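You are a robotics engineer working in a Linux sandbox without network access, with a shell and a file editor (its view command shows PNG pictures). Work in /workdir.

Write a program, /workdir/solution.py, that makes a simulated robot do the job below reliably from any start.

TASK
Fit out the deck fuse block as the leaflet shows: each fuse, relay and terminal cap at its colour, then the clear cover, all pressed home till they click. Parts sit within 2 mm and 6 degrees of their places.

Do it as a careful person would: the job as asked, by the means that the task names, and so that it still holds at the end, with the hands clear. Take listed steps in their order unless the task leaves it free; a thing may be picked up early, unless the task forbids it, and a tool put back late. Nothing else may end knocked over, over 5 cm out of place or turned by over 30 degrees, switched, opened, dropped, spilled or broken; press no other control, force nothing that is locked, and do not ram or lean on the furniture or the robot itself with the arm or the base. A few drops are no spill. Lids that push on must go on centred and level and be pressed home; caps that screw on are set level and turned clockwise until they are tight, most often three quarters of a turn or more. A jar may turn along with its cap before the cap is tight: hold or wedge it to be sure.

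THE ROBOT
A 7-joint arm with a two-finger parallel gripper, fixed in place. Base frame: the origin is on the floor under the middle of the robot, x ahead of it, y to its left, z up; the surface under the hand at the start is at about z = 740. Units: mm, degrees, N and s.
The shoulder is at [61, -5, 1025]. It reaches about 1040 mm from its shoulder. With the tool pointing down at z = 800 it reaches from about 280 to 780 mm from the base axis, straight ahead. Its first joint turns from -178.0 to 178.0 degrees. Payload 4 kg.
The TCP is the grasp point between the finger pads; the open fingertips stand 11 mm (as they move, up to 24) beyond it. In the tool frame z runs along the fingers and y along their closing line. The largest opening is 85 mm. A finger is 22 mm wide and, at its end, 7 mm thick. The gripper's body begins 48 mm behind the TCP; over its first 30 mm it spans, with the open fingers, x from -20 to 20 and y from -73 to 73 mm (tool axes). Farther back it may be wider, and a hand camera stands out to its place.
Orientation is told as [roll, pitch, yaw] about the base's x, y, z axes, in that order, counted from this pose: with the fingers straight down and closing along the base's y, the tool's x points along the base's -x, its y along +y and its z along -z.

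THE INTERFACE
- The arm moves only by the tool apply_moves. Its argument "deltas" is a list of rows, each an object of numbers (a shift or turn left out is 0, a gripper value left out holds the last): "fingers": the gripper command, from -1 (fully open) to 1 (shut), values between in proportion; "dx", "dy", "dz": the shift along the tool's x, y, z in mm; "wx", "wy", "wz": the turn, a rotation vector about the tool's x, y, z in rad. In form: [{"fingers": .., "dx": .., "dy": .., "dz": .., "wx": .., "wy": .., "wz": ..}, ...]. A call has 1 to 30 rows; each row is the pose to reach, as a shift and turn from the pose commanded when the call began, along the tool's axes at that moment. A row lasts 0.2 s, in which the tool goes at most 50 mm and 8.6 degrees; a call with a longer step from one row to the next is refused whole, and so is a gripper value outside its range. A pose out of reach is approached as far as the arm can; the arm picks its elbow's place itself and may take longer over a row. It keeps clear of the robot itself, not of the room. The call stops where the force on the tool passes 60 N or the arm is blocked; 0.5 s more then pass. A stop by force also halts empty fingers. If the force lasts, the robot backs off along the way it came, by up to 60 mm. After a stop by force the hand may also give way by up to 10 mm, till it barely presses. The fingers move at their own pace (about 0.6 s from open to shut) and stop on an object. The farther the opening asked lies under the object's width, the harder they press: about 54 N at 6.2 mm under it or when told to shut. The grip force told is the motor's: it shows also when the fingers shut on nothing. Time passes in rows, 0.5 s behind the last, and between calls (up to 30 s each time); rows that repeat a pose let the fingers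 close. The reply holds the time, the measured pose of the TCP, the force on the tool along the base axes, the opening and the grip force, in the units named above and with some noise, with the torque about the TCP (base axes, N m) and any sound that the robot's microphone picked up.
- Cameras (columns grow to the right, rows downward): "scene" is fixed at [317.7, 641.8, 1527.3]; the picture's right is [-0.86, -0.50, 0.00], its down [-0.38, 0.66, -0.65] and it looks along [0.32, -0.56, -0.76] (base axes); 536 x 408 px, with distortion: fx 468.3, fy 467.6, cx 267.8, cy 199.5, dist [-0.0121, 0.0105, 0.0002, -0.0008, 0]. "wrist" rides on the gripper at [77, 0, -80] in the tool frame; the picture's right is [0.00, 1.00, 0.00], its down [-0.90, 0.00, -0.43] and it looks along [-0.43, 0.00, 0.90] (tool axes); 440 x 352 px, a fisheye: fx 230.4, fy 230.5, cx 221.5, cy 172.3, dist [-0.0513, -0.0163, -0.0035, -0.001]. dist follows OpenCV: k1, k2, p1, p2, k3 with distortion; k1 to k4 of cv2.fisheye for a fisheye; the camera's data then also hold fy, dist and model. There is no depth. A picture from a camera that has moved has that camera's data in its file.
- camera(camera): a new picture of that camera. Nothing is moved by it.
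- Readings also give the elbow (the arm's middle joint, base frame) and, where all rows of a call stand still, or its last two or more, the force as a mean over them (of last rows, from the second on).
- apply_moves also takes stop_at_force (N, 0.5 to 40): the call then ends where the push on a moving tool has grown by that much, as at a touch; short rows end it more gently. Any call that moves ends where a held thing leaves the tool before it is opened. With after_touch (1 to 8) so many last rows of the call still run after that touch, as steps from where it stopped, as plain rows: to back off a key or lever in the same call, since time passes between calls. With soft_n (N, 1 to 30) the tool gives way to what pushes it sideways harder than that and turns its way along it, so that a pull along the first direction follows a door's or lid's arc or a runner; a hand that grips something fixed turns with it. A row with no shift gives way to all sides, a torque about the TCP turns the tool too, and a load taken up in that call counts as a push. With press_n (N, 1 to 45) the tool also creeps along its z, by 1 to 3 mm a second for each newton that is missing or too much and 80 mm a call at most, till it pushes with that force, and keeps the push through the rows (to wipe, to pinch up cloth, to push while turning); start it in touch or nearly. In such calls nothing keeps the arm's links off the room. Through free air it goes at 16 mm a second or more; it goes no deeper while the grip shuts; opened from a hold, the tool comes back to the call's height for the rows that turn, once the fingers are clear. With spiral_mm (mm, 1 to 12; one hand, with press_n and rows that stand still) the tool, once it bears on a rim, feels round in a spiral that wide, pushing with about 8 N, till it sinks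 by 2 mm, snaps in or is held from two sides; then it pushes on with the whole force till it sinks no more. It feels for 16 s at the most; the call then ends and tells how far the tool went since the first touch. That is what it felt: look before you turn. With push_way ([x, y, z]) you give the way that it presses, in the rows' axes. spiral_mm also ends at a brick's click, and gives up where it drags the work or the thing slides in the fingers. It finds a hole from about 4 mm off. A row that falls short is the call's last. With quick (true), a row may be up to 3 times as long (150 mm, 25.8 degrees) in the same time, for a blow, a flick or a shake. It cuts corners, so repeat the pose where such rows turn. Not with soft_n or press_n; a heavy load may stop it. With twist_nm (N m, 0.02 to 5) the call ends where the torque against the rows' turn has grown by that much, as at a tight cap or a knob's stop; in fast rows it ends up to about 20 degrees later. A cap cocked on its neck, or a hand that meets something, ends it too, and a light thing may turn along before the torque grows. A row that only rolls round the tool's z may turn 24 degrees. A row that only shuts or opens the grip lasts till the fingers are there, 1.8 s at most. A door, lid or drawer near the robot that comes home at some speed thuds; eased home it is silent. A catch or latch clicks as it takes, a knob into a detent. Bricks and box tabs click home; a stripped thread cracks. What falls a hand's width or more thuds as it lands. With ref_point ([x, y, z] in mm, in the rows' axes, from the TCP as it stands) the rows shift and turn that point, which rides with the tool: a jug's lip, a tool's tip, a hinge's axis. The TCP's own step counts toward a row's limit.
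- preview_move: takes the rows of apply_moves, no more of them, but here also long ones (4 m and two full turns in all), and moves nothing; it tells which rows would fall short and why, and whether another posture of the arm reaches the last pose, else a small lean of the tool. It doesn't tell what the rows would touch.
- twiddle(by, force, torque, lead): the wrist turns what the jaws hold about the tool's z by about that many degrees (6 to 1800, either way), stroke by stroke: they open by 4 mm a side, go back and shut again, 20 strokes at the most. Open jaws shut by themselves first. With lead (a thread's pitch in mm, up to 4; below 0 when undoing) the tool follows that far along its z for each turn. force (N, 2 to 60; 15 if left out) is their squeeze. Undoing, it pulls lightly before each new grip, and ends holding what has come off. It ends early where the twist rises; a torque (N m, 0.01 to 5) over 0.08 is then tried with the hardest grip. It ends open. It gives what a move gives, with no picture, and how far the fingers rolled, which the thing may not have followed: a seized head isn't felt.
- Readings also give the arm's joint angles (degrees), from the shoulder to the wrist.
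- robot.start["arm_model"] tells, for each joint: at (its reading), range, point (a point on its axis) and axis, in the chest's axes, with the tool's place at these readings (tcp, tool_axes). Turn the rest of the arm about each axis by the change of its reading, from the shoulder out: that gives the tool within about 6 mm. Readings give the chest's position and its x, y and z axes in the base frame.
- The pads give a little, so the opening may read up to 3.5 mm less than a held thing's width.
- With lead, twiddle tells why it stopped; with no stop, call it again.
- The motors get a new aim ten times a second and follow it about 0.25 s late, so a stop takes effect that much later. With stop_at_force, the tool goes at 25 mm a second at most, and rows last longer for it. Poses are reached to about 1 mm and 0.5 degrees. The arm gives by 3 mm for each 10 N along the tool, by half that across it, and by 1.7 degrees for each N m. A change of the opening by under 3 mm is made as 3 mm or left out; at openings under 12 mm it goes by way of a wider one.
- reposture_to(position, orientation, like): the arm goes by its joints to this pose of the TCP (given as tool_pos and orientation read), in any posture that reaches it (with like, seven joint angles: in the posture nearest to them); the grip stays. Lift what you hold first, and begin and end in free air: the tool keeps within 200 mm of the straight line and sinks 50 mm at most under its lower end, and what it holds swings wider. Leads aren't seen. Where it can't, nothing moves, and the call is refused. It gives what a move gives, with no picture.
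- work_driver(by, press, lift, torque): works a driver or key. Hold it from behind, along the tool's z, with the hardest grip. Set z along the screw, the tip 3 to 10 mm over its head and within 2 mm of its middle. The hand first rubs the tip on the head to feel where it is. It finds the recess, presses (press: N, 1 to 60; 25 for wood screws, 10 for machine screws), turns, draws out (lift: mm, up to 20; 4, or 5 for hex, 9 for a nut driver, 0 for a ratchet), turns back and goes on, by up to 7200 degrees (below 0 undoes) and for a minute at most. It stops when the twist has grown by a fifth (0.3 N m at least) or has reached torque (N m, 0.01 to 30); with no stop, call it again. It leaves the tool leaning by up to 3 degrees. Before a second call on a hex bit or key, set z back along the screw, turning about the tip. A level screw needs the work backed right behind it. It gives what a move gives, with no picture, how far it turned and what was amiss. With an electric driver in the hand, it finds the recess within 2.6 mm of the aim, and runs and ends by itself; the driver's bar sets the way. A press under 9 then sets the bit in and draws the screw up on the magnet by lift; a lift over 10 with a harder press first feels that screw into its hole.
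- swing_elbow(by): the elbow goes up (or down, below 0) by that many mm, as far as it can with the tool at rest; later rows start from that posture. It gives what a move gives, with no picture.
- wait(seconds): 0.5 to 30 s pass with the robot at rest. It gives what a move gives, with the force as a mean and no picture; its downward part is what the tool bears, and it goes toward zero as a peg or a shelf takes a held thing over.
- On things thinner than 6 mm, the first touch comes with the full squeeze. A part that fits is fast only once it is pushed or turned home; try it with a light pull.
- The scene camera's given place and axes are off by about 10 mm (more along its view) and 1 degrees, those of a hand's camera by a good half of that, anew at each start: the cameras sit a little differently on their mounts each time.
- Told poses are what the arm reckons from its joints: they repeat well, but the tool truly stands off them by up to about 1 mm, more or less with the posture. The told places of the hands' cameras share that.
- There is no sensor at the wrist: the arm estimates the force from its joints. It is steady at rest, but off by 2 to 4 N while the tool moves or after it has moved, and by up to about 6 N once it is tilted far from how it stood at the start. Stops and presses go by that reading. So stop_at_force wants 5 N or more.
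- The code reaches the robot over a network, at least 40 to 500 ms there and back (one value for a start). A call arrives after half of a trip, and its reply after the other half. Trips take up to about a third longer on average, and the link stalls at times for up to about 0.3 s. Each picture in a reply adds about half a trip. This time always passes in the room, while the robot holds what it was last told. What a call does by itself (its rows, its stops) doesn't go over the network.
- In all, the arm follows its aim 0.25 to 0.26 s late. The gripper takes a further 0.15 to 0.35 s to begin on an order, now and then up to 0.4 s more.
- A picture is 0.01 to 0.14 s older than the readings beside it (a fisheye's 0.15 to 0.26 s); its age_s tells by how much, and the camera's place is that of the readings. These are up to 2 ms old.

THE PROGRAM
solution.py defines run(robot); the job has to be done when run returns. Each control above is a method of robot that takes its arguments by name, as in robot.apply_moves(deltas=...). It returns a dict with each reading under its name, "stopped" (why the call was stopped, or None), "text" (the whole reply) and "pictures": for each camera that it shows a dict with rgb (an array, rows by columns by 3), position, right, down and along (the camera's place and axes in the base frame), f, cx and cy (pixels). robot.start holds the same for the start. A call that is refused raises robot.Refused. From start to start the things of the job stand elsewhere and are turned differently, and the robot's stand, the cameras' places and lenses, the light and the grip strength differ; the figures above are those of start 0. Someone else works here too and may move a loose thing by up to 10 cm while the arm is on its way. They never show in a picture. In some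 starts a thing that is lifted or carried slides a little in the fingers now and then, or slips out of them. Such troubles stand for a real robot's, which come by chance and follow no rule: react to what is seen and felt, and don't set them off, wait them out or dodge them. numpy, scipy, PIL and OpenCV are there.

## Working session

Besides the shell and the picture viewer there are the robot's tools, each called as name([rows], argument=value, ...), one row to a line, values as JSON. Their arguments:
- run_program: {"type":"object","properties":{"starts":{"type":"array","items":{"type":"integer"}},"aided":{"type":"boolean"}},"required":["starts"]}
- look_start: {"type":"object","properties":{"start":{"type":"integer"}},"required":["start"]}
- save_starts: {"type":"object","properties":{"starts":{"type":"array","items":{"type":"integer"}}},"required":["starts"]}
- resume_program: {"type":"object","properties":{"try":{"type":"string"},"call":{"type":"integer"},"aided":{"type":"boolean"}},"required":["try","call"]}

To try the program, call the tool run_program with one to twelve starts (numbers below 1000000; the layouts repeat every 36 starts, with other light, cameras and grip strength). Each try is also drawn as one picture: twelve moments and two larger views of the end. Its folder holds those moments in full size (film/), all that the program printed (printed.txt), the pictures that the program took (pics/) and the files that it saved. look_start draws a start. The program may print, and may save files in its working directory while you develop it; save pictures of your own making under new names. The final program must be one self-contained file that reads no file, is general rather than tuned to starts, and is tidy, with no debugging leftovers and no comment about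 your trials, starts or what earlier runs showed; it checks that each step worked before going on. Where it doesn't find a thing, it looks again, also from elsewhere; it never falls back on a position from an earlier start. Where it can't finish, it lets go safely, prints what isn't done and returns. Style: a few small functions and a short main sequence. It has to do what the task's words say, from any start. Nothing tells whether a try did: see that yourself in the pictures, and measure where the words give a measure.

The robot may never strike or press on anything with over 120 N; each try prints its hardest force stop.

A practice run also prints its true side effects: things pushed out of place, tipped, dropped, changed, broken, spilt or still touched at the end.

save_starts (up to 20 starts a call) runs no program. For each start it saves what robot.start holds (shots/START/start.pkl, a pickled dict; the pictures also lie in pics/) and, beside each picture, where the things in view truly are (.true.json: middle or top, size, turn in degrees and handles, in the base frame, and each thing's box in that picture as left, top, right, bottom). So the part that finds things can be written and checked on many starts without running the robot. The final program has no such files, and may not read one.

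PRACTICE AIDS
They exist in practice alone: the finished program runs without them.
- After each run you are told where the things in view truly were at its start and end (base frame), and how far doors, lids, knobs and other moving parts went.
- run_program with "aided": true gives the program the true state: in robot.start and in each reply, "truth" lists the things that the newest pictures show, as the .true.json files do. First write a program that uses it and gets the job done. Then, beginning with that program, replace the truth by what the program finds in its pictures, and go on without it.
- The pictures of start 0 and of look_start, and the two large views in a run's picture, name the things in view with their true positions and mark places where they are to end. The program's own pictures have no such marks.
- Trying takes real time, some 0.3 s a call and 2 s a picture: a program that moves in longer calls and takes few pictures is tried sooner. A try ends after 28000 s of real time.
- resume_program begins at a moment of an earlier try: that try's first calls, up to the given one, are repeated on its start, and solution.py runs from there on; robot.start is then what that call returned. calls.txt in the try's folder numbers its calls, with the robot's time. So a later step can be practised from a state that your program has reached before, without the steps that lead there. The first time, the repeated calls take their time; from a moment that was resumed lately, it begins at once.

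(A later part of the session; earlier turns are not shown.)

```bash
cd /workdir; cat p/a_geo.py p/b_model.py p/c_arm.py
```

```text
"""Fits out the deck fuse block: the fuses, the relays, the terminal caps and last the clear cover.

The hand's camera finds the block, reads the colours of its seats and finds the pose of each loose part. A part
that can't be taken in a grip that suits its seat gets there by way of a holder or the mat. Each opening is felt
for, and a part counts as seated only once it has clicked. Lengths are in mm, forces in N; poses are 4 x 4 matrices.
"""
import contextlib
import itertools
from dataclasses import dataclass

import cv2
import numpy as np
from scipy import ndimage
from scipy.optimize import linear_sum_assignment
from scipy.spatial.distance import cdist
from scipy.spatial.transform import Rotation

# ---------------------------------------------------------------- poses and boxes

X, Y, Z = np.eye(3)
SIGNS = np.array(list(itertools.product((-1, 1), repeat=3)), float)
inv = np.linalg.inv


def length(v):
    return np.sqrt(dot(v, v))


def unit(v):
    return v / (length(v)[..., None] + 1e-12)


def dot(a, b):
    return np.einsum('...i,...i', a, b)


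def frame(axes, origin):
    pose = np.zeros(np.broadcast_shapes(np.shape(axes)[:-2], np.shape(origin)[:-1]) + (4, 4))
    pose[..., :3, :3], pose[..., :3, 3], pose[..., 3, 3] = axes, origin, 1
    return pose


def shift(*xyz):
    return frame(np.eye(3), xyz if len(xyz) == 3 else xyz[0])


def turn(axis, degrees):
    return frame(Rotation.from_rotvec(np.radians(degrees)[..., None] * axis).as_matrix(), np.zeros(3))


def origin(pose):
    return pose[..., :3, 3]


def apply(pose, points):
    return points @ np.swapaxes(pose[..., :3, :3], -1, -2) + pose[..., None, :3, 3]


def nudged(pose, step):
    """The pose shifted by step[:3] and turned about its own origin by the rotation vector step[3:]."""
    return frame(Rotation.from_rotvec(step[..., 3:]).as_matrix() @ pose[..., :3, :3], origin(pose) + step[..., :3])


def step_between(a, b):
    """The step that nudges pose a to pose b."""
    spin = Rotation.from_matrix(b[..., :3, :3] @ np.swapaxes(a[..., :3, :3], -1, -2)).as_rotvec()
    return np.concatenate([origin(b) - origin(a), spin], -1)


def apart(a, b):
    """Distance (mm) and angle (degrees) between poses."""
    step = step_between(a, b)
    return length(step[..., :3]), np.degrees(length(step[..., 3:]))


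def lean(direction):
    """Degrees from straight up."""
    return np.degrees(np.arccos(np.clip(direction[..., 2], -1, 1)))


def bearing(direction):
    return np.degrees(np.arctan2(direction[..., 1], direction[..., 0]))


class Solid:
    """A union of boxes, each with a pose and half sizes."""

    def __init__(self, poses=(), halves=()):
        self.poses, self.halves = np.reshape(poses, (-1, 4, 4)), np.reshape(halves, (-1, 3))

    def __add__(self, other):
        return Solid(np.concatenate([self.poses, other.poses]), np.concatenate([self.halves, other.halves]))

    def __getitem__(self, which):
        return Solid(self.poses[which], self.halves[which])

    def at(self, pose):
        return Solid(pose @ self.poses, self.halves)

    def grown(self, by):
        return Solid(self.poses, np.maximum(self.halves + by, 0))

    def corners(self):
        return apply(self.poses, SIGNS * self.halves[:, None]).reshape(-1, 3)

    def distances(self, points):
        """From each box (rows) to each point (columns)."""
        return length(np.maximum(np.abs(apply(inv(self.poses), points)) - self.halves[:, None], 0))

    def near(self, point, radius):
        return self[self.distances(point[None])[:, 0] < radius]

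    def hides(self, eye, points):
        """Which of the points lie in or behind a box, seen from the eye."""
        back = inv(self.poses)
        start = apply(back, eye[None])
        way = apply(back, points.reshape(-1, 3)) - start + 1e-9
        a, b = (-self.halves[:, None] - start) / way, (self.halves[:, None] - start) / way
        enter, leave = np.minimum(a, b).max(2), np.maximum(a, b).min(2)
        return ((enter < leave) & (enter < 1) & (leave > 0)).any(0).reshape(points.shape[:-1])

    def gaps(self, poses, other, most=15.0):
        """The room between each of these boxes and the other solid, for each pose; below 0 where they overlap."""
        mine = (np.reshape(poses, (-1, 1, 4, 4)) @ self.poses).reshape(-1, 4, 4)
        halves = np.tile(self.halves, (len(mine) // len(self.halves), 1))
        j, i = np.nonzero(cdist(origin(other.poses), origin(mine)) < length(other.halves)[:, None] + length(halves) + most)
        relative = inv(other.poses)[j] @ mine[i]
        own = np.swapaxes(relative[:, :3, :3], 1, 2)
        beside = np.abs(dot(own, origin(relative)[:, None])) - halves[i] - dot(np.abs(own), other.halves[j, None])
        close = beside.max(1) < most
        i, j, relative, own = i[close], j[close], relative[close], own[close]
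        crossed = np.cross(own[:, :, None], np.eye(3)).reshape(-1, 9, 3)
        axes = unit(np.concatenate([own, np.broadcast_to(np.eye(3), own.shape), crossed], 1))
        spans = dot(np.abs(axes @ relative[:, :3, :3]), halves[i, None]) + dot(np.abs(axes), other.halves[j, None])
        room = np.where(length(axes) > 0.5, np.abs(dot(axes, origin(relative)[:, None])) - spans, -np.inf)
        gaps = np.full(len(mine), float(most))
        np.minimum.at(gaps, i, room.max(1))
        return gaps.reshape(-1, len(self.halves))


def box(x, y, z):
    """A box from its ranges; a single number is a size about 0."""
    ranges = np.array([(-v / 2, v / 2) if np.isscalar(v) else sorted(v) for v in (x, y, z)])
    return Solid(shift(ranges.mean(1)), np.diff(ranges).T / 2)


def union(solids):
    return sum(solids, Solid())


def copies(solid, places):
    return union(solid.at(shift(x, y, 0)) for x, y in places)


def box_edges(solid, count):
    """Points along the boxes' edges; each with the edge's direction and the normals of its two faces."""
    rows = []
    for pose, half in zip(solid.poses, solid.halves):
        axes = pose[:3, :3].T
        for k, a, b in itertools.product(range(3), (-1, 1), (-1, 1)):
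            i, j = (k + 1) % 3, (k + 2) % 3
            for t in (np.arange(count) + 0.5) / count * 1.8 - 0.9:
                point = origin(pose) + t * half[k] * axes[k] + a * half[i] * axes[i] + b * half[j] * axes[j]
                rows.append([point, axes[k], a * axes[i], b * axes[j]])
    return np.array(rows)


def ring_edges(x, y, z, radius, face, count=24):
    rays = turn(Z, np.arange(count) * 360 / count)[:, :3, 0]
    return np.array([[np.array([x, y, z]) + radius * ray, np.cross(Z, ray), ray, face * Z] for ray in rays])


def moved(edges, pose):
    """Edges or face points (n, k, 3: a point, then directions) at one pose or at many."""
    out = (edges.reshape(-1, 3) @ np.swapaxes(pose[..., :3, :3], -1, -2)).reshape(pose.shape[:-2] + edges.shape)
    out[..., 0, :] += pose[..., None, :3, 3]
    return out
# ---------------------------------------------------------------- the hand and the kit

DOWN = turn(Y, 180)
OPEN = 85.0


def tip(opening):
    """How far the fingertips stand beyond the TCP."""
    return np.sqrt(57.5 ** 2 - (opening / 2 - 5.7) ** 2) - 33


def fingers(opening):
    """The pads, their backings, the links that carry them and the palm."""
    half, end = opening / 2, tip(opening)
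    return union(box(wide, (side * half, side * (half + thick)), (end - top, end - bottom))
                 for wide, thick, top, bottom in ((22, 7.5, 37.5, 0), (16, 13.5, 40, 6), (28, 27, 58, 36))
                 for side in (-1, 1)) + box(40, 150, (-90, end - 58))


def pad_edges(opening):
    """The lines on the two pads that the hand's camera sees best."""
    half, end, rows = opening / 2, tip(opening), []
    for y in (-Y, Y):
        for first, last in (((11, 1.55, -35), (11, 1.55, -8)), ((11, 6.8, -35), (11, 6.8, -18)),
                            ((-11, 0.15, -35), (-11, 0.15, -8)), ((-6, 0.7, 0.9), (6, 0.7, 0.9)),
                            ((11, 3, -37.8), (11, 6, -37.8))):
            points = (np.linspace(first, last, 6) + (0, half, end)) * (X + y + Z)
            rows += [[point, unit(points[-1] - points[0]), X, unit(X - y - Z)] for point in points]
    return np.array(rows)


def hand(opening):
    camera = box(28, 44, 28).at(shift(84, 0, -106) @ turn(Y, -25)) + box((0, 84), 92, (-178, -141))
    return (fingers(opening) + camera + box(78, 88, (-150, -75)) + box((-58, 75), 36, (-125, -86))
            + box(96, 96, (-360, -150)))


# The kit's frame lies in the middle of the block's white face, with y from the studs to the fuses.
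BLOCK_HEIGHT, MAT = 773.0, -24.0
FUSE_SOCKETS = [(x, y) for x in (26, -26) for y in (100, 75, 50, 25, 0)]
RELAY_SOCKETS = [(46, -55), (0, -55), (-46, -55)]
STUDS = [(32, -106), (-32, -106)]
FUSE_HOLDERS = [(x, 191 + 36 * i) for x in (-115, -45) for i in range(5)]
RELAY_HOLDERS = [(45, 196 + 62 * i) for i in range(3)]
PLATE = box(149.2, 259.5, (-18, 0))
SOCKETS = copies(box(33.8, 11.1, (0, 13.5)), FUSE_SOCKETS) + copies(box(33.9, 29.4, (0, 13.3)), RELAY_SOCKETS)
HOLDERS = (copies(box(37.6, 15.1, (MAT, -10.3)), FUSE_HOLDERS) + copies(box(34.3, 30, (MAT, -10.3)), RELAY_HOLDERS))
KIT = (box((-195, 135), 840, (MAT - 9, MAT)) + box(168, 280, (MAT, -18)) + PLATE + SOCKETS + HOLDERS
       + copies(box(6, 6, (0, 24)), STUDS) + copies(box(9.5, 5.7, (0, 6)), itertools.product((-40.5, 40.5), (-13, 113))))
TABLE = box(1400, 2000, (MAT - 60, MAT - 9))
LEAFLET = box((0, 200), 660, (0, 300)).at(shift(158, 0, MAT - 9) @ turn(Y, 15))
BASKET = box((-192, 102), (444, 680), (MAT - 9, MAT + 52))
LABELS = box_edges(copies(box(14, 21.8, (-0.01, 0)), [(x / 26 * 58, y) for x, y in FUSE_SOCKETS]), 3)
RIM = box_edges(KIT[0].grown(-0.4), 40)
KIT_EDGES = np.vstack([box_edges(PLATE, 24), box_edges(SOCKETS + HOLDERS, 4), LABELS[LABELS[:, 2:, 2].sum(1) > 0.5],
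                       RIM[RIM[:, 2:, 2].sum(1) > 0.5] + [0.4 * Z, 0 * Z, 0 * Z, 0 * Z]]
                      + [ring_edges(x, y, 0, 17, 1) for x, y in STUDS])


MAT_BLUE, DARK, LIGHT, WOOD, BLUE, GREEN, YELLOW, ORANGE, RED = 2 ** np.arange(9)
METAL, ANY = DARK | LIGHT, 511
COLOURS = {BLUE: 'blue', YELLOW: 'yellow', ORANGE: 'orange', GREEN: 'green', RED: 'red', LIGHT: 'grey', DARK: 'black'}
SCENERY = ([(box((-260, 160), 900, (MAT - 10, MAT - 9)), WOOD), (KIT[0], MAT_BLUE), (KIT[1], METAL | MAT_BLUE),
            (PLATE, METAL), (KIT[-4:], METAL), (copies(box(16, (-12, 112), 0.1), [(-58, 0), (58, 0)]), ANY),
            (copies(box(34, 34, (0, 4.5)) + box(8, 8, (0, 25)), STUDS), ANY), (BASKET, ANY),
            (box((160, 500), 900, (MAT - 10, MAT - 9)), WOOD | LIGHT), (box((-175, 90), (443, 444), (MAT, MAT + 50)), LIGHT),
            (copies(box(44, (180, 346), (MAT, MAT + 0.1)), [(-115, 0), (-45, 0)]), MAT_BLUE | DARK)]
           + [(SOCKETS[i], METAL) for i in range(13)] + [(HOLDERS[i], WOOD) for i in range(13)])


class Kind:
    """A sort of part. Its frame lies in the middle of the body, with z up when it is seated."""

    def __init__(self, name, body, edges, twins, rests, holders=(), pins=Solid(), lettering=Solid(), shell=Solid()):
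        self.name, self.body, self.edges, self.twins = name, body, edges, np.array(twins)
        self.pins, self.lettering, self.solid = pins, lettering, body.grown(0.3) + pins + shell
        self.rests = np.array([shift(0, 0, MAT - self.solid.at(rest).corners()[:, 2].min()) @ rest for rest in rests])
        self.holders = shift(np.reshape([(x, y, body.halves[0, 2] - 10.3) for x, y in holders], (-1, 3)))


def prism_edges(radius, bottom, top, count=24):
    sides = [[radius * turned[:3, 0] + z * Z, Z, *(turned @ turn(Z, np.array([-180, 180]) / count))[:, :3, 0]]
             for turned in turn(Z, np.arange(count) * 360 / count) for z in np.linspace(bottom, top, 5)[1:-1]]
    return np.vstack([sides, ring_edges(0, 0, bottom, radius, -1, 12), ring_edges(0, 0, top, radius, 1, 12)])


def cylinder(radius, bottom, top):
    return union(box(1.96 * radius, 0.8 * radius, (bottom, top)).at(turn(Z, angle)) for angle in (0, 45, 90, 135))


FACES_DOWN = np.vstack([turn(X, [0, 180, 90, -90]), turn(Y, [90, -90])])
FUSE = Kind('fuse', box(28.7, 8.5, 21.2), box_edges(box(28.7, 8.5, 21.2), 4), FACES_DOWN[[0, 1, 4, 5]], FACES_DOWN[2:4],
            FUSE_HOLDERS, copies(box(8, 0.8, (-23.3, -10.6)), [(-8.15, 0), (8.15, 0)]), box(16, 8, (10.6, 10.7)))
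RELAY = Kind('relay', box(27.3, 27.3, 24.3), box_edges(box(27.3, 27.3, 24.3), 4),
             np.vstack([FACES_DOWN, FACES_DOWN @ turn(Z, 90)]), FACES_DOWN[1:], RELAY_HOLDERS,
             copies(box(6.3, 0.8, (-23.9, -12.2)), 7.4 * SIGNS[:4, 1:]), box(21, 21, (12.2, 12.3)))
CAP = Kind('cap', cylinder(10.7, -12.2, 9.3) + cylinder(8.7, 9.3, 11.7), prism_edges(10.8, -12.3, 10), FACES_DOWN,
           FACES_DOWN[:3])
COVER = Kind('cover', box(10.8, 47.5, 19), box_edges(box(10.8, 47.5, 19), 5), FACES_DOWN[:2], FACES_DOWN[:1],
             shell=box(98, 139, (-52.3, -11)))

# For each kind, in the leaflet's order: its colours, its seats, and the spots where the block shows their colours.
STEPS = [(FUSE, np.repeat([BLUE, YELLOW, ORANGE, GREEN, RED], 2), [(x, y, 24.1) for x, y in FUSE_SOCKETS],
          [(x / 26 * 58, y, 0.5) for x, y in FUSE_SOCKETS]),
         (RELAY, [LIGHT, DARK, DARK], [(x, y, 25.8) for x, y in RELAY_SOCKETS], [(x, y, 14) for x, y in RELAY_SOCKETS]),
         (CAP, [DARK, RED], [(x, y, 18.5) for x, y in STUDS], [(x * 1.45, y, 0.5) for x, y in STUDS]),
         (COVER, [DARK], [(0, 50, 52.3)], [(0, 50, 0.5)])]
# ---------------------------------------------------------------- the arm

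UPPER_ARM, FOREARM, WRIST = 420.8, 314.4, 309.5
# The arm gives by at least so many mm for each newton of an upward load, and by this share of that toward its base.
GIVE, SPREAD = 0.6, 0.33


class Trouble(Exception):
    """A step didn't work."""


def check(stop):
    if stop:
        raise Trouble(stop)


class Arm:
    """Moves the tool to poses in the kit's frame and keeps the newest readings."""

    def __init__(self, robot):
        self.robot, self.opening, self.kit, self.clicks = robot, OPEN, np.eye(4), 0
        self.read(robot.start)
        self.command = self.reading
        points = np.array(robot.start['arm_model']['point'])
        self.shoulder = np.r_[points[0, :2], points[1, 2]] + robot.start['chest position']

    def read(self, reply):
        axes = Rotation.from_euler('xyz', reply['orientation'], degrees=True).as_matrix()
        self.reading = frame(axes, reply['tool_pos']) @ DOWN
        self.force, self.width = reply['ft_force'] @ self.kit[:3, :3], reply['grip_width']
        self.reply = reply
        self.clicks += 'snap' in str(reply.get('heard'))

    @property
    def pose(self):
        return inv(self.kit) @ self.reading

    @property
    def aim(self):
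        return inv(self.kit) @ self.command

    def above(self, pose):
        return self.pose[2, 3] - pose[2, 3]

    def outward(self, point):
        return unit((point - apply(inv(self.kit), self.shoulder[None])[0]) * (1, 1, 0))

    def joints(self, poses):
        """Joint angles (degrees; without the third, which stays 0) with the elbow up."""
        poses = self.kit @ poses
        wrist = origin(poses) - WRIST * poses[..., :3, 2] - self.shoulder
        far = length(wrist)
        swing = np.arctan2(wrist[..., 1], wrist[..., 0])
        elbow = np.arccos(np.clip((far ** 2 - UPPER_ARM ** 2 - FOREARM ** 2) / (2 * UPPER_ARM * FOREARM), -1, 1))
        lift = np.arccos(wrist[..., 2] / far) - np.arctan2(FOREARM * np.sin(elbow), UPPER_ARM + FOREARM * np.cos(elbow))
        rest = turn(Y, -np.degrees(lift + elbow)) @ turn(Z, -np.degrees(swing)) @ poses
        return np.degrees(np.stack([swing, lift, elbow, np.arctan2(rest[..., 1, 2], rest[..., 0, 2]),
                                    np.arccos(rest[..., 2, 2]), np.arctan2(-rest[..., 2, 1], rest[..., 2, 0])], -1))

    def poses(self, joints):
        swing, lift, elbow, roll, bend, spin = joints.T
        upper = inv(self.kit) @ shift(self.shoulder) @ turn(Z, swing) @ turn(Y, lift) @ shift(0, 0, UPPER_ARM)
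        return (upper @ turn(Y, elbow) @ shift(0, 0, FOREARM) @ turn(Z, roll) @ turn(Y, bend) @ turn(Z, spin + 180)
                @ shift(0, 0, WRIST))

    def strain(self, poses):
        """0 for an easy posture, growing toward the joints' limits, endless beyond them."""
        _, _, elbow, roll, bend, spin = np.moveaxis(self.joints(poses), -1, 0)
        shares = np.stack([(45 - elbow) / 30, (elbow - 120) / 20, (35 - bend) / 22, (bend - 97) / 15,
                           (np.abs(spin) - 125) / 38, (np.abs(roll) - 90) / 40])
        return np.where(shares.max(0) > 1, np.inf, (np.maximum(shares, 0) ** 2).sum(0))

    def call(self, control, goal, **arguments):
        """Returns why the call was refused or cut short, or None."""
        try:
            self.read(control(**arguments))
        except self.robot.Refused as refusal:
            return str(refusal)
        stop = self.reply['stopped'] or ('out of reach' if 'out of reach' in self.reply['text'] else None)
        self.command = self.reading if stop else goal
        return stop

    def send(self, poses, **options):
        """One row for each pose."""
        for first in range(0, len(poses), 30):
            chunk = self.kit @ np.array(poses[first:first + 30])
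            rows = [dict(zip(('dx', 'dy', 'dz', 'wx', 'wy', 'wz'), step.tolist()), fingers=1 - 2 * self.opening / OPEN)
                    for step in step_between(np.eye(4), inv(self.command) @ chunk)]
            stop = self.call(self.robot.apply_moves, chunk[-1], deltas=rows, **options)
            if stop:
                return stop

    def follow(self, path, pace=45.0, **options):
        """Along a dense path from the present aim, by at most pace mm a row, ending at rest."""
        path = np.concatenate([self.aim[None], path])
        distances, angles = apart(path[:-1], path[1:])
        rows = np.r_[0, np.cumsum(np.maximum(distances / pace, angles / 8) + 1e-9)]
        marks = np.interp(np.linspace(0, rows[-1], int(rows[-1]) + 2)[1:-1], rows, np.arange(len(path)))
        between = [nudged(path[int(m)], m % 1 * step_between(path[int(m)], path[int(m) + 1])) for m in marks]
        return self.send(between + [path[-1]] * 3, **options)

    def line(self, goal, pace=45.0, **options):
        return self.follow(goal[None], pace, **options)

    def reach(self, goal, pace=45.0, **options):
        """Moves by as much as the measured pose is off the goal."""
        return self.line(nudged(self.aim, step_between(self.pose, goal)), pace, **options)

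    def feel(self, goal, pace, force):
        """Moves toward the goal till something resists with that force. Returns whether it did."""
        stop = self.reach(goal, pace, stop_at_force=force)
        check(stop if 'as was asked' not in str(stop) else None)
        return bool(stop)

    def settle(self, goal):
        for _ in range(2):
            distance, angle = apart(self.pose, goal)
            if distance > 0.6 or angle > 0.6:
                check(self.reach(goal))

    def grip(self, opening):
        self.opening = float(opening)
        return self.send([self.aim] * 2)

    def swing(self, start, goal):
        """A dense path on which the joints turn evenly and the tool doesn't sag."""
        share = np.linspace(0, 1, 25)
        path = self.poses(self.joints(start) * (1 - share[:, None]) + self.joints(goal) * share[:, None])
        path[:, 2, 3] = np.maximum(path[:, 2, 3], start[2, 3] * (1 - share) + goal[2, 3] * share)
        path[0], path[-1] = start, goal
        return path

    def reposture(self, goal):
        swing, lift, elbow, roll, bend, spin = self.joints(goal).tolist()
        goal = self.kit @ goal
        angles = Rotation.from_matrix((goal @ DOWN)[:3, :3]).as_euler('xyz', degrees=True)
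        return self.call(self.robot.reposture_to, goal, position=origin(goal).tolist(), orientation=angles.tolist(),
                         like=[swing, lift, 0, elbow, -roll, bend, -spin])
```

```bash
cd /workdir; cat p/d_view.py p/e_find.py
```

```text
# ---------------------------------------------------------------- pictures

# Tints are logs of red and of blue over green, less the mat's.
TINTS = {MAT_BLUE: [(0, 0), (0.06, -0.04)], LIGHT: [(0.21, -0.17), (0.27, -0.25)], WOOD: [(0.44, -0.46), (0.53, -0.62)],
         BLUE: [(-0.35, 0.3), (0, 0.26)], GREEN: [(-0.7, -0.75), (-0.25, -0.55)], YELLOW: [(0.35, -1), (0.4, -1.6)],
         ORANGE: [(0.8, -0.7), (0.82, -1), (0.95, -1.5)], RED: [(0.85, -0.15), (1.2, -0.4), (1.5, -0.3)]}


def told_pose(picture):
    axes = np.transpose([picture['right'], picture['down'], picture['along']])
    return frame(Rotation.from_matrix(axes).as_matrix(), picture['position'])


class Camera:
    """The hand's fisheye; its mount is its pose in the tool frame, as told and as found."""

    def __init__(self, picture, tool):
        self.told_mount = self.mount = inv(tool) @ told_pose(picture)
        self.focus = np.array([picture['f'], picture['fy']])
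        self.middle = np.array([picture['cx'], picture['cy']])
        self.bending = np.r_[picture['dist'][3::-1], 1]
        height, width = picture['rgb'].shape[:2]
        spread = (np.stack(np.meshgrid(np.arange(width), np.arange(height)), -1) - self.middle) / self.focus
        table = np.linspace(0, 1.2, 200)
        angle = np.interp(length(spread), table * np.polyval(self.bending, table ** 2), table)[..., None]
        self.rays = np.concatenate([unit(spread) * np.sin(angle), np.cos(angle)], -1)
        self.field = np.pad(length(spread)[3:-3, 3:-3] < 0.92, 3)

    def project(self, points):
        aside = np.hypot(points[..., 0], points[..., 1]) + 1e-9
        angle = np.minimum(np.arctan2(aside, points[..., 2]), 1.4)
        scale = angle * np.polyval(self.bending, angle ** 2) / aside
        return points[..., :2] * scale[..., None] * self.focus + self.middle


def sample(image, pixels, smooth=cv2.INTER_LINEAR):
    flat = pixels.reshape(-1, 2).astype(np.float32)
    padded = np.pad(flat, ((0, 1024 - len(flat) % 1024), (0, 0))).reshape(-1, 1024, 2)
    values = cv2.remap(image, padded, None, smooth).reshape((-1,) + image.shape[2:])
    return values[:len(flat)].reshape(pixels.shape[:-1] + image.shape[2:])


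class View:
    """One picture. All is in the kit's frame, whose pose in the base frame each picture finds for itself."""

    def __init__(self, camera, picture, kit, opening):
        self.camera, self.opening = camera, opening
        self.reading = told_pose(picture) @ inv(camera.told_mount)
        self.rgb = picture['rgb'].astype(np.float32)
        self.field = camera.field.astype(np.float32)
        self.place(kit)

    def place(self, kit):
        self.kit, self.tool = kit, inv(kit) @ self.reading
        self.pose = self.tool @ self.camera.mount
        self.eye = origin(self.pose)
        self.fingers = fingers(self.opening).at(self.tool)

    def project(self, points):
        return self.camera.project((points - self.eye) @ self.pose[:3, :3])

    def sees(self, points, solid):
        seen = sample(self.field, self.project(points)) > 0.99
        seen[seen] = ~(solid + self.fingers.grown(1.5)).hides(self.eye, points[seen])
        return seen

    def tell_hues(self):
        """Gives each pixel its hue, judged against the mat's colour."""
        logs = np.log(cv2.GaussianBlur(self.rgb, None, 0.6) + 8)
        colour = np.dstack([(logs - logs[..., 1:2])[..., ::2], logs.mean(2)])
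        spots = lattice(8, 19, 50, 0) + (-30, 0, MAT + 0.5)
        found = sample(colour, self.project(spots[self.sees(spots, KIT)]))
        bluish = found[found[:, 1] - found[:, 0] > 0.2]
        if len(bluish) > 30:
            self.camera.mat = np.median(bluish, 0)
        colour -= self.camera.mat
        misses = np.array([np.min([length(colour[..., :2] - tint) for tint in tints], 0) for tints in TINTS.values()])
        hues = np.array(list(TINTS), np.int16)[np.argmin(misses, 0)]
        mat, wood, grey = hues == MAT_BLUE, hues == WOOD, hues == LIGHT
        ground = np.float32((mat | wood) & self.camera.field & (colour[..., 2] > -0.9))
        sums = cv2.blur(np.dstack([ground * colour[..., 2], ground]), (71, 71))
        shade = colour[..., 2] - sums[..., 0] / (sums[..., 1] + 0.01) - 2.5 * (colour[..., 0] - colour[..., 1]) * mat
        hues[grey & (shade < -0.2) | mat & (shade < -1.05)] = DARK
        hues[(mat | wood) & (shade < -0.7)] |= DARK
        hues[mat & (shade > 0.3) & (colour[..., 1] > 0.05)] |= BLUE
        hues[wood & (misses[list(TINTS).index(ORANGE)] < 0.25)] |= ORANGE
        hues[grey & ndimage.maximum_filter(mat, 5) & ndimage.maximum_filter(wood, 5)] |= MAT_BLUE | WOOD
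        self.hues = hues

    def cast(self, solid):
        """A window of the picture that holds the solid, and there the distance to it; endless beside it."""
        pixels = self.project(apply(solid.poses, lattice(1, 1, 1, 1) * solid.halves[:, None])).reshape(-1, 2)
        margin = 2 + 0.1 * np.ptp(pixels, axis=0)
        (left, top), (right, bottom) = np.maximum([pixels.min(0) - margin, pixels.max(0) + margin], 0).astype(int)
        window = np.s_[top:bottom, left:right]
        rays = self.camera.rays[window]
        depth = np.full(rays.shape[:2], np.inf)
        for pose, half in zip(inv(solid.poses) @ self.pose, solid.halves):
            way = np.tensordot(pose[:3, :3], rays, (1, 2)) + 1e-9
            middle, spread = -origin(pose)[:, None, None] / way, half[:, None, None] / np.abs(way)
            enter, leave = (middle - spread).max(0), (middle + spread).min(0)
            depth = np.where((0 < enter) & (enter < leave), np.minimum(enter, depth), depth)
        return window, depth

    def normals(self, edges):
        """For edge points: the pixel, the outward normal there, and how far a shift moves it along that (px/mm)."""
        points, outward = edges[..., 0, :], edges[..., 2, :] + edges[..., 3, :]
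        across = unit(np.cross(edges[..., 1, :], points - self.eye))
        across *= np.sign(dot(across, outward))[..., None]
        pixels = self.project(points)
        along = unit(self.project(points + 0.1 * edges[..., 1, :]) - pixels)
        normal = along[..., ::-1] * (-1, 1)
        gain = dot(self.project(points + 0.1 * across) - pixels, normal)[..., None] * 10
        return pixels, normal * np.sign(gain), across * np.abs(gain)

    def facing(self, edges):
        """How squarely the more and the less turned-up face of each edge looks at the camera."""
        cosines = dot(edges[..., 2:, :], unit(self.eye - edges[..., :1, :]))
        return cosines.max(-1), cosines.min(-1)

    def showing(self, edges, solid):
        """The edge points that should show as sharp lines."""
        more, less = self.facing(edges)
        edges = edges[(more > 0.12) & ((less < -0.02) | (less > 0.25))]
        return edges[self.sees(edges[:, 0] + 0.5 * (edges[:, 2] + edges[:, 3]), solid)]

    def contrast(self, edges, shifts):
        """How much the picture changes across the edges, at each shift of them."""
        across = 1.5 * self.normals(edges)[1]
        pixels = self.project(edges[:, 0] + shifts[:, None])
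        return np.minimum(length(sample(self.rgb, pixels + across) - sample(self.rgb, pixels - across)), 70).sum(1)

    def match(self, edges, reach):
        """The picture's edges within reach px of the model's: px/mm for shifts, offsets (px) and weights."""
        pixels, normal, gain = self.normals(edges)
        offsets = np.arange(-reach - 0.75, reach + 0.8, 0.25)
        profile = sample(self.rgb, pixels[:, None] + normal[:, None] * offsets[:, None], cv2.INTER_CUBIC)
        slope, offsets = length(profile[:, 4:] - profile[:, :-4]), offsets[3:-3]
        before, here, after = slope[:, :-2], slope[:, 1:-1], slope[:, 2:]
        peaks = here * ((here >= before) & (here >= after))
        best = np.arange(len(edges)), np.argmax(peaks * np.exp(-0.85 * (offsets / reach) ** 2), 1)
        fine = 0.125 * (after[best] - before[best]) / np.maximum(2 * here[best] - before[best] - after[best], 1e-3)
        return gain, offsets[best[1]] + np.clip(fine, -0.13, 0.13), np.clip((peaks[best] - 4) / 20, 0, 1)


def lattice(spacing, *counts):
    return spacing * np.array(list(itertools.product(*(range(-count, count + 1) for count in counts))), float)


STEP_UNITS = np.array([1, 1, 1, 0.01, 0.01, 0.01])


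def levers(edges, gain, centre):
    """How a step about the centre (turns in hundredths of a radian) moves edges in the picture."""
    return np.concatenate([gain, np.cross(edges[..., 0, :] - centre, gain) / 100], -1)


def robust_step(rows, offsets, weights, reach, damping):
    step = np.zeros(rows.shape[1])
    for scale in (4, 1, 0.5, 0.25, 0.25):
        weighted = rows.T * weights / (1 + ((offsets - rows @ step) / (scale * reach)) ** 2)
        step = np.linalg.solve(weighted @ rows + damping, weighted @ offsets)
    return step * np.resize(STEP_UNITS, len(step))


def agreement(offsets, weights, least):
    return np.sum((weights > 0.2) & (np.abs(offsets) < 1)) / max(len(offsets), least)


LEVEL = np.array([1, 1, 1, 1e9, 1e9, 1])


def calibrate(views, loose):
    """Fits the camera's mount to the finger pads, and it and one pose of the kit to the kit's edges."""
    camera, shifts = views[0].camera, lattice(1.5, 10, 10, 10)
    votes = sum(view.contrast(moved(pad_edges(view.opening), view.tool), shifts @ view.tool[:3, :3].T) for view in views)
    camera.mount = shift(-shifts[np.argmax(votes)]) @ camera.mount
    register(views[0], loose, rough=True)
    kit = views[0].kit
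    for reach in (6, 5, 4, 3, 2, 1.5, 1.25):
        rows, found = [], []
        for view in views:
            view.place(kit)
            pads = moved(pad_edges(view.opening), view.tool)
            for edges, weight, of_kit in ((pads, 1, 0), (view.showing(KIT_EDGES, KIT + loose), 0.05, 1)):
                gain, offsets, weights = view.match(edges, reach if of_kit else min(reach, 3))
                own = -levers(edges, gain, view.eye) @ np.kron(np.eye(2), view.pose[:3, :3])
                rows.append(np.c_[levers(edges, gain, 0) * of_kit, own])
                found.append(np.c_[offsets, weights * weight])
        step = robust_step(np.vstack(rows), *np.vstack(found).T, reach, np.diag(np.r_[0.05 * LEVEL, [0.05] * 3, [2] * 3]))
        kit = kit @ nudged(np.eye(4), step[:6])
        camera.mount = camera.mount @ nudged(np.eye(4), step[6:])
    return kit


def register(view, loose, rough=False):
    """Fits the view's own pose of the kit; returns the share of the kit's edges that agree."""
    view.place(view.kit)
    if rough:
        shifts = lattice(1.5, 10, 10, 0)
        view.place(view.kit @ shift(shifts[np.argmax(view.contrast(view.showing(KIT_EDGES, KIT + loose), shifts))]))
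    for reach in (5, 4, 3) * rough + (3, 2, 1.5, 1.25):
        edges = view.showing(KIT_EDGES, KIT + loose)
        gain, offsets, weights = view.match(edges, reach)
        below = view.eye * (1, 1, 0)
        step = robust_step(levers(edges, gain, below), offsets, weights, reach, np.diag(20 * LEVEL))
        view.place(view.kit @ nudged(shift(below), step) @ shift(-below))
    return agreement(offsets, weights, 40)


def spot_block(view, height):
    """The block's rough pose from its pattern of white and black, or None."""
    plane = np.r_[view.eye[:2], height] + lattice(4, 130, 130, 0).reshape(261, 261, 3)
    picture = np.where(view.sees(plane, Solid()), sample(view.rgb.min(2), view.project(plane)), view.rgb.mean())
    best = 0.45, None
    for yaw in range(-180, 180, 4):
        points = apply(turn(Z, -yaw), lattice(4, 40, 40, 0))
        dark = (SOCKETS + copies(box(28, 28, 1), STUDS)).grown(2).distances(points).min(0) == 0
        pattern = 0.45 + 0.55 * (PLATE.distances(points)[0] == 0) - 0.9 * dark
        scores = cv2.matchTemplate(picture, pattern.reshape(81, 81).astype(np.float32), cv2.TM_CCOEFF_NORMED)
        _, score, _, (column, row) = cv2.minMaxLoc(scores)
        if score > best[0]:
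            best = score, shift(plane[row + 40, column + 40]) @ turn(Z, yaw)
    return best[1]
# ---------------------------------------------------------------- finding the parts

# How much a fit is damped in each shift and turn.
FREE, FLAT = np.diag([1, 1, 1, 0.02, 0.02, 0.02]), np.diag([1, 1, 1e9, 1e9, 1e9, 0.02])


class Part:
    """A part with the hues it may show, and its pose in the kit's frame while that is known."""

    def __init__(self, kind, colour, seats=()):
        self.kind, self.colour, self.seats = kind, colour, seats
        self.name = 'clear cover' if kind is COVER else f'{COLOURS[colour]} {kind.name}'
        self.hues = METAL if colour == LIGHT else colour
        self.pose, self.doubted, self.pressed, self.seated = None, None, False, False

    def looks(self, pose):
        pale = self.hues | METAL | (MAT_BLUE if self.colour == BLUE else WOOD)
        pieces = (self.kind.lettering, pale), (self.kind.body, self.hues), (self.kind.pins, METAL)
        return [(solid.at(pose), hues) for solid, hues in pieces if len(solid.poses)]


def list_parts(views):
    """The parts in the leaflet's order, each with the seats that are marked with its colour."""
    parts, pale = [], {BLUE: MAT_BLUE, ORANGE: WOOD}
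    for view in views:
        view.tell_hues()
    for kind, colours, seats, marks in STEPS:
        patches = np.array(marks)[:, None] + lattice(2, 2, 4, 0)
        seen = np.hstack([sample(view.hues, view.project(patches), cv2.INTER_NEAREST) * view.sees(patches, KIT) for view in views])
        votes = np.transpose([np.sum(seen & (colour | pale.get(colour, 0)) > 0, 1) for colour in colours])
        marked = np.array(colours)[linear_sum_assignment(votes, maximize=True)[1]]
        parts += [Part(kind, colour, shift(np.array(seats)[marked == colour])) for colour in colours]
    return parts


class Backdrop:
    """What a view should show: for each pixel the distance and the hues that may be there."""

    def __init__(self, view, things, under=None):
        self.view = view
        self.depth = under.depth.copy() if under else np.where(view.camera.field, 600, 0).astype(np.float32)
        self.hues = under.hues.copy() if under else np.full(view.hues.shape, ANY, np.int16)
        for solid, hues in things:
            window, depth = view.cast(solid)
            self.hues[window][depth < self.depth[window]] = hues
            self.depth[window] = np.minimum(depth, self.depth[window])

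    def evidence(self, hues, window=np.s_[:]):
        """How much each pixel speaks for a thing of these hues in front of the backdrop."""
        seen = self.view.hues[window]
        fits, expected = seen & hues > 0, seen & self.hues[window] > 0
        return np.float32([[-0.2, -1], [1, 0]])[fits.astype(int), expected.astype(int)]

    def clear(self, points, pixels):
        return length(points - self.view.eye) < sample(self.depth, pixels, cv2.INTER_NEAREST) + 3

    def showing(self, edges):
        edges = self.view.showing(edges, Solid())
        return edges[self.clear(edges[:, 0], self.view.project(edges[:, 0]))]

    def support(self, things):
        """The evidence at each pixel that the things would cover."""
        front = Backdrop(self.view, things, self)
        covered = np.nonzero(front.depth < self.depth)
        return self.evidence(front.hues[covered], covered)


def likely_spots(backs, part, spots, count):
    """The points of the grid where the views agree best that the part's colour is."""
    votes = 0
    for back in backs:
        pixels = back.view.project(spots)
        votes += sample(back.evidence(part.colour), pixels) * back.clear(spots, pixels)
    votes = ndimage.gaussian_filter(votes, 1, mode='constant')
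    peaks = votes * (votes == ndimage.maximum_filter(votes, 7))
    return spots.reshape(-1, 3)[np.argsort(-peaks, None)[:count]]


def climb(backs, part, poses, blurs, damping=FREE):
    """Moves the poses till the part's outline holds as much evidence as it can."""
    for blur in blurs:
        pulls = [cv2.GaussianBlur(back.evidence(part.hues), None, blur) * 2 * blur for back in backs]
        for _ in range(4):
            edges, stiffness, push = moved(part.kind.edges, poses), damping, 0
            for back, pull in zip(backs, pulls):
                more, less = back.view.facing(edges)
                pixels, _, gain = back.view.normals(edges)
                outline = (more > 0) & (less < 0) & back.clear(edges[..., 0, :], pixels)
                rows = levers(edges, gain, origin(poses)[:, None]) * outline[..., None]
                stiffness = stiffness + np.swapaxes(rows, 1, 2) @ rows
                push = push + np.swapaxes(rows, 1, 2) @ sample(pull, pixels)[..., None]
            poses = nudged(poses, np.linalg.solve(stiffness, push)[..., 0] * STEP_UNITS)
    return poses


def edge_matches(backs, part, pose, reach):
    rows, found = [], []
    for back in backs:
        edges = back.showing(moved(part.kind.edges, pose))
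        gain, offsets, weights = back.view.match(edges, reach)
        rows.append(levers(edges, gain, origin(pose)))
        found.append(np.c_[offsets, weights])
    return np.vstack(rows), *np.vstack(found).T


def polish(backs, part, pose, damping=FREE):
    """Fits the part's edges to the pictures' edges."""
    for reach in (2.5, 2, 1.5, 1.25):
        pose = nudged(pose, robust_step(*edge_matches(backs, part, pose, reach), reach, damping))
    return pose


def print_contrast(back, pose):
    """How much a relay's top shows two lines of print along its y, with a gap between them."""
    strokes = [back.showing(moved(np.array([[(x, y, 12.2), X, Z, -Z] for y in range(-8, 9, 2)]), pose)) for x in (-5, 0, 5)]
    return np.dot([0.5, -1, 0.5], [back.view.contrast(edges, np.zeros((1, 3)))[0] for edges in strokes])


def merit(backs, part, pose):
    """How well a pose agrees with the pictures' hues, edges and print, and how little it reaches into the kit."""
    score = sum(back.support(part.looks(pose)).sum() for back in backs)
    _, offsets, weights = edge_matches(backs, part, pose, 1.5)
    score += 6 * np.sum(np.minimum(2 * weights, 1) * np.exp(-(offsets / 0.7) ** 2) - 0.4)
    if part.kind is RELAY:
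        score += 0.3 * sum(print_contrast(back, pose) for back in backs)
    sunk = -min(part.kind.body.gaps(pose, KIT).min(), part.kind.solid.gaps(pose, KIT[0] + TABLE).min())
    return score / len(backs) + 30 * (part.kind in (CAP, COVER)) * pose[2, 2] - 15 * max(sunk - 1.5, 0)


def settled(part, pose):
    """The nearest pose in which the part rests flat on the mat or the table."""
    rest = max(part.kind.rests, key=lambda rest: dot(rest[2, :3], pose[2, :3]))
    spin = pose[:3, :3] @ rest[:3, :3].T
    yaw = np.degrees(np.arctan2(spin[1, 0] - spin[0, 1], spin[0, 0] + spin[1, 1]))
    beside = KIT[0].distances(origin(pose)[None] * (1, 1, 0) + MAT * Z)[0, 0] > 0
    return shift(*origin(pose)[:2], -9 * beside) @ turn(Z, yaw) @ rest


def resting(part, pose):
    return np.allclose(settled(part, pose), pose, atol=0.05)


def watching(backs, point, count=8):
    """The backdrops of the nearest views that have the point in sight."""
    around = point + lattice(12, 1, 1, 0) + 5 * Z
    seeing = [back for back in backs if back.clear(around, back.view.project(around)).sum() > 3]
    return sorted(seeing, key=lambda back: length(back.view.eye - point))[:count]


def fit(backs, part, spot):
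    """The part's best pose about the spot, and its merit."""
    backs = watching(backs, spot)
    if len(backs) < 2:
        return -np.inf, None
    poses = climb(backs, part, frame(Rotation.random(24, 1).as_matrix(), spot), (4, 3, 2))
    poses = sorted(poses, key=lambda pose: -sum(back.support(part.looks(pose)).sum() for back in backs))[:2]
    poses = climb(backs, part, np.vstack([pose @ part.kind.twins for pose in poses]), (3, 2, 1.5, 1))
    held = [polish(backs, part, pose) for pose in part.kind.holders if length(origin(pose) - spot) < 20]
    flat = [polish(backs, part, settled(part, pose), FLAT) for pose in poses]
    free = [polish(backs, part, pose) for pose in poses]
    return max(((merit(backs, part, pose) + bonus, pose) for poses, bonus in ((held, 20), (flat, 20), (free, 0))
                for pose in poses), key=lambda pair: pair[0])


def with_parts(backs, parts):
    things = [piece for part in parts if part.pose is not None for piece in part.looks(part.pose)]
    return [Backdrop(back.view, things, back) for back in backs]


def doubt(backs, part, pose):
    """The greatest share of the part's pixels that one of the views speaks against."""
    supports = [back.support(part.looks(pose)) for back in backs]
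    return max((np.sum(support < -0.5) / (len(support) + 200) for support in supports), default=1)


def refit(back, part):
    """The part's pose, shifted and turned on the level if one view from above speaks clearly for that."""
    if lean(unit(back.view.eye - origin(part.pose))) > 55:
        return part.pose
    poses = [polish([back], part, pose, FLAT) for pose in (part.pose, *climb([back], part, part.pose[None], (3, 2, 1), FLAT))]
    return max([part.pose] + poses, key=lambda pose: merit([back], part, pose) - 25 * apart(pose, part.pose)[0])


SPOTS = (lattice(5, 46, 88, 8) + (-30, 0, 10)).reshape(93, 177, 17, 3)


def locate(backs, parts):
    """Checks the loose parts' poses against the views, and looks for those that aren't known."""
    for part in parts:
        near = watching(backs, origin(part.pose)) if part.pose is not None and not part.seated else []
        near = with_parts(near, [other for other in parts if other is not part])
        if near and doubt(near, part, part.pose) > 0.3:
            part.pose = None
        elif len(near) > 2 and length(near[2].view.eye - origin(part.pose)) < 230:
            again = [part.pose] + [polish(near, part, pose) for pose in climb(near, part, part.pose[None], (2, 1))]
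            part.pose = max(again + [polish(near, part, settled(part, again[1]), FLAT)],
                            key=lambda pose: merit(near, part, pose) + 20 * resting(part, pose))
    backs = with_parts(backs, parts)
    for part in sorted((part for part in parts if part.pose is None), key=lambda part: -np.prod(part.kind.solid.halves[0])):
        fits = [fit(backs, part, spot) for spot in likely_spots(backs, part, SPOTS, 3 if part.colour & (DARK | RED) else 1)]
        score, pose = max(fits, key=lambda pair: pair[0])
        if score > 100 and doubt(watching(backs, origin(pose)), part, pose) < 0.4:
            part.pose = pose
            backs = with_parts(backs, [part])
```

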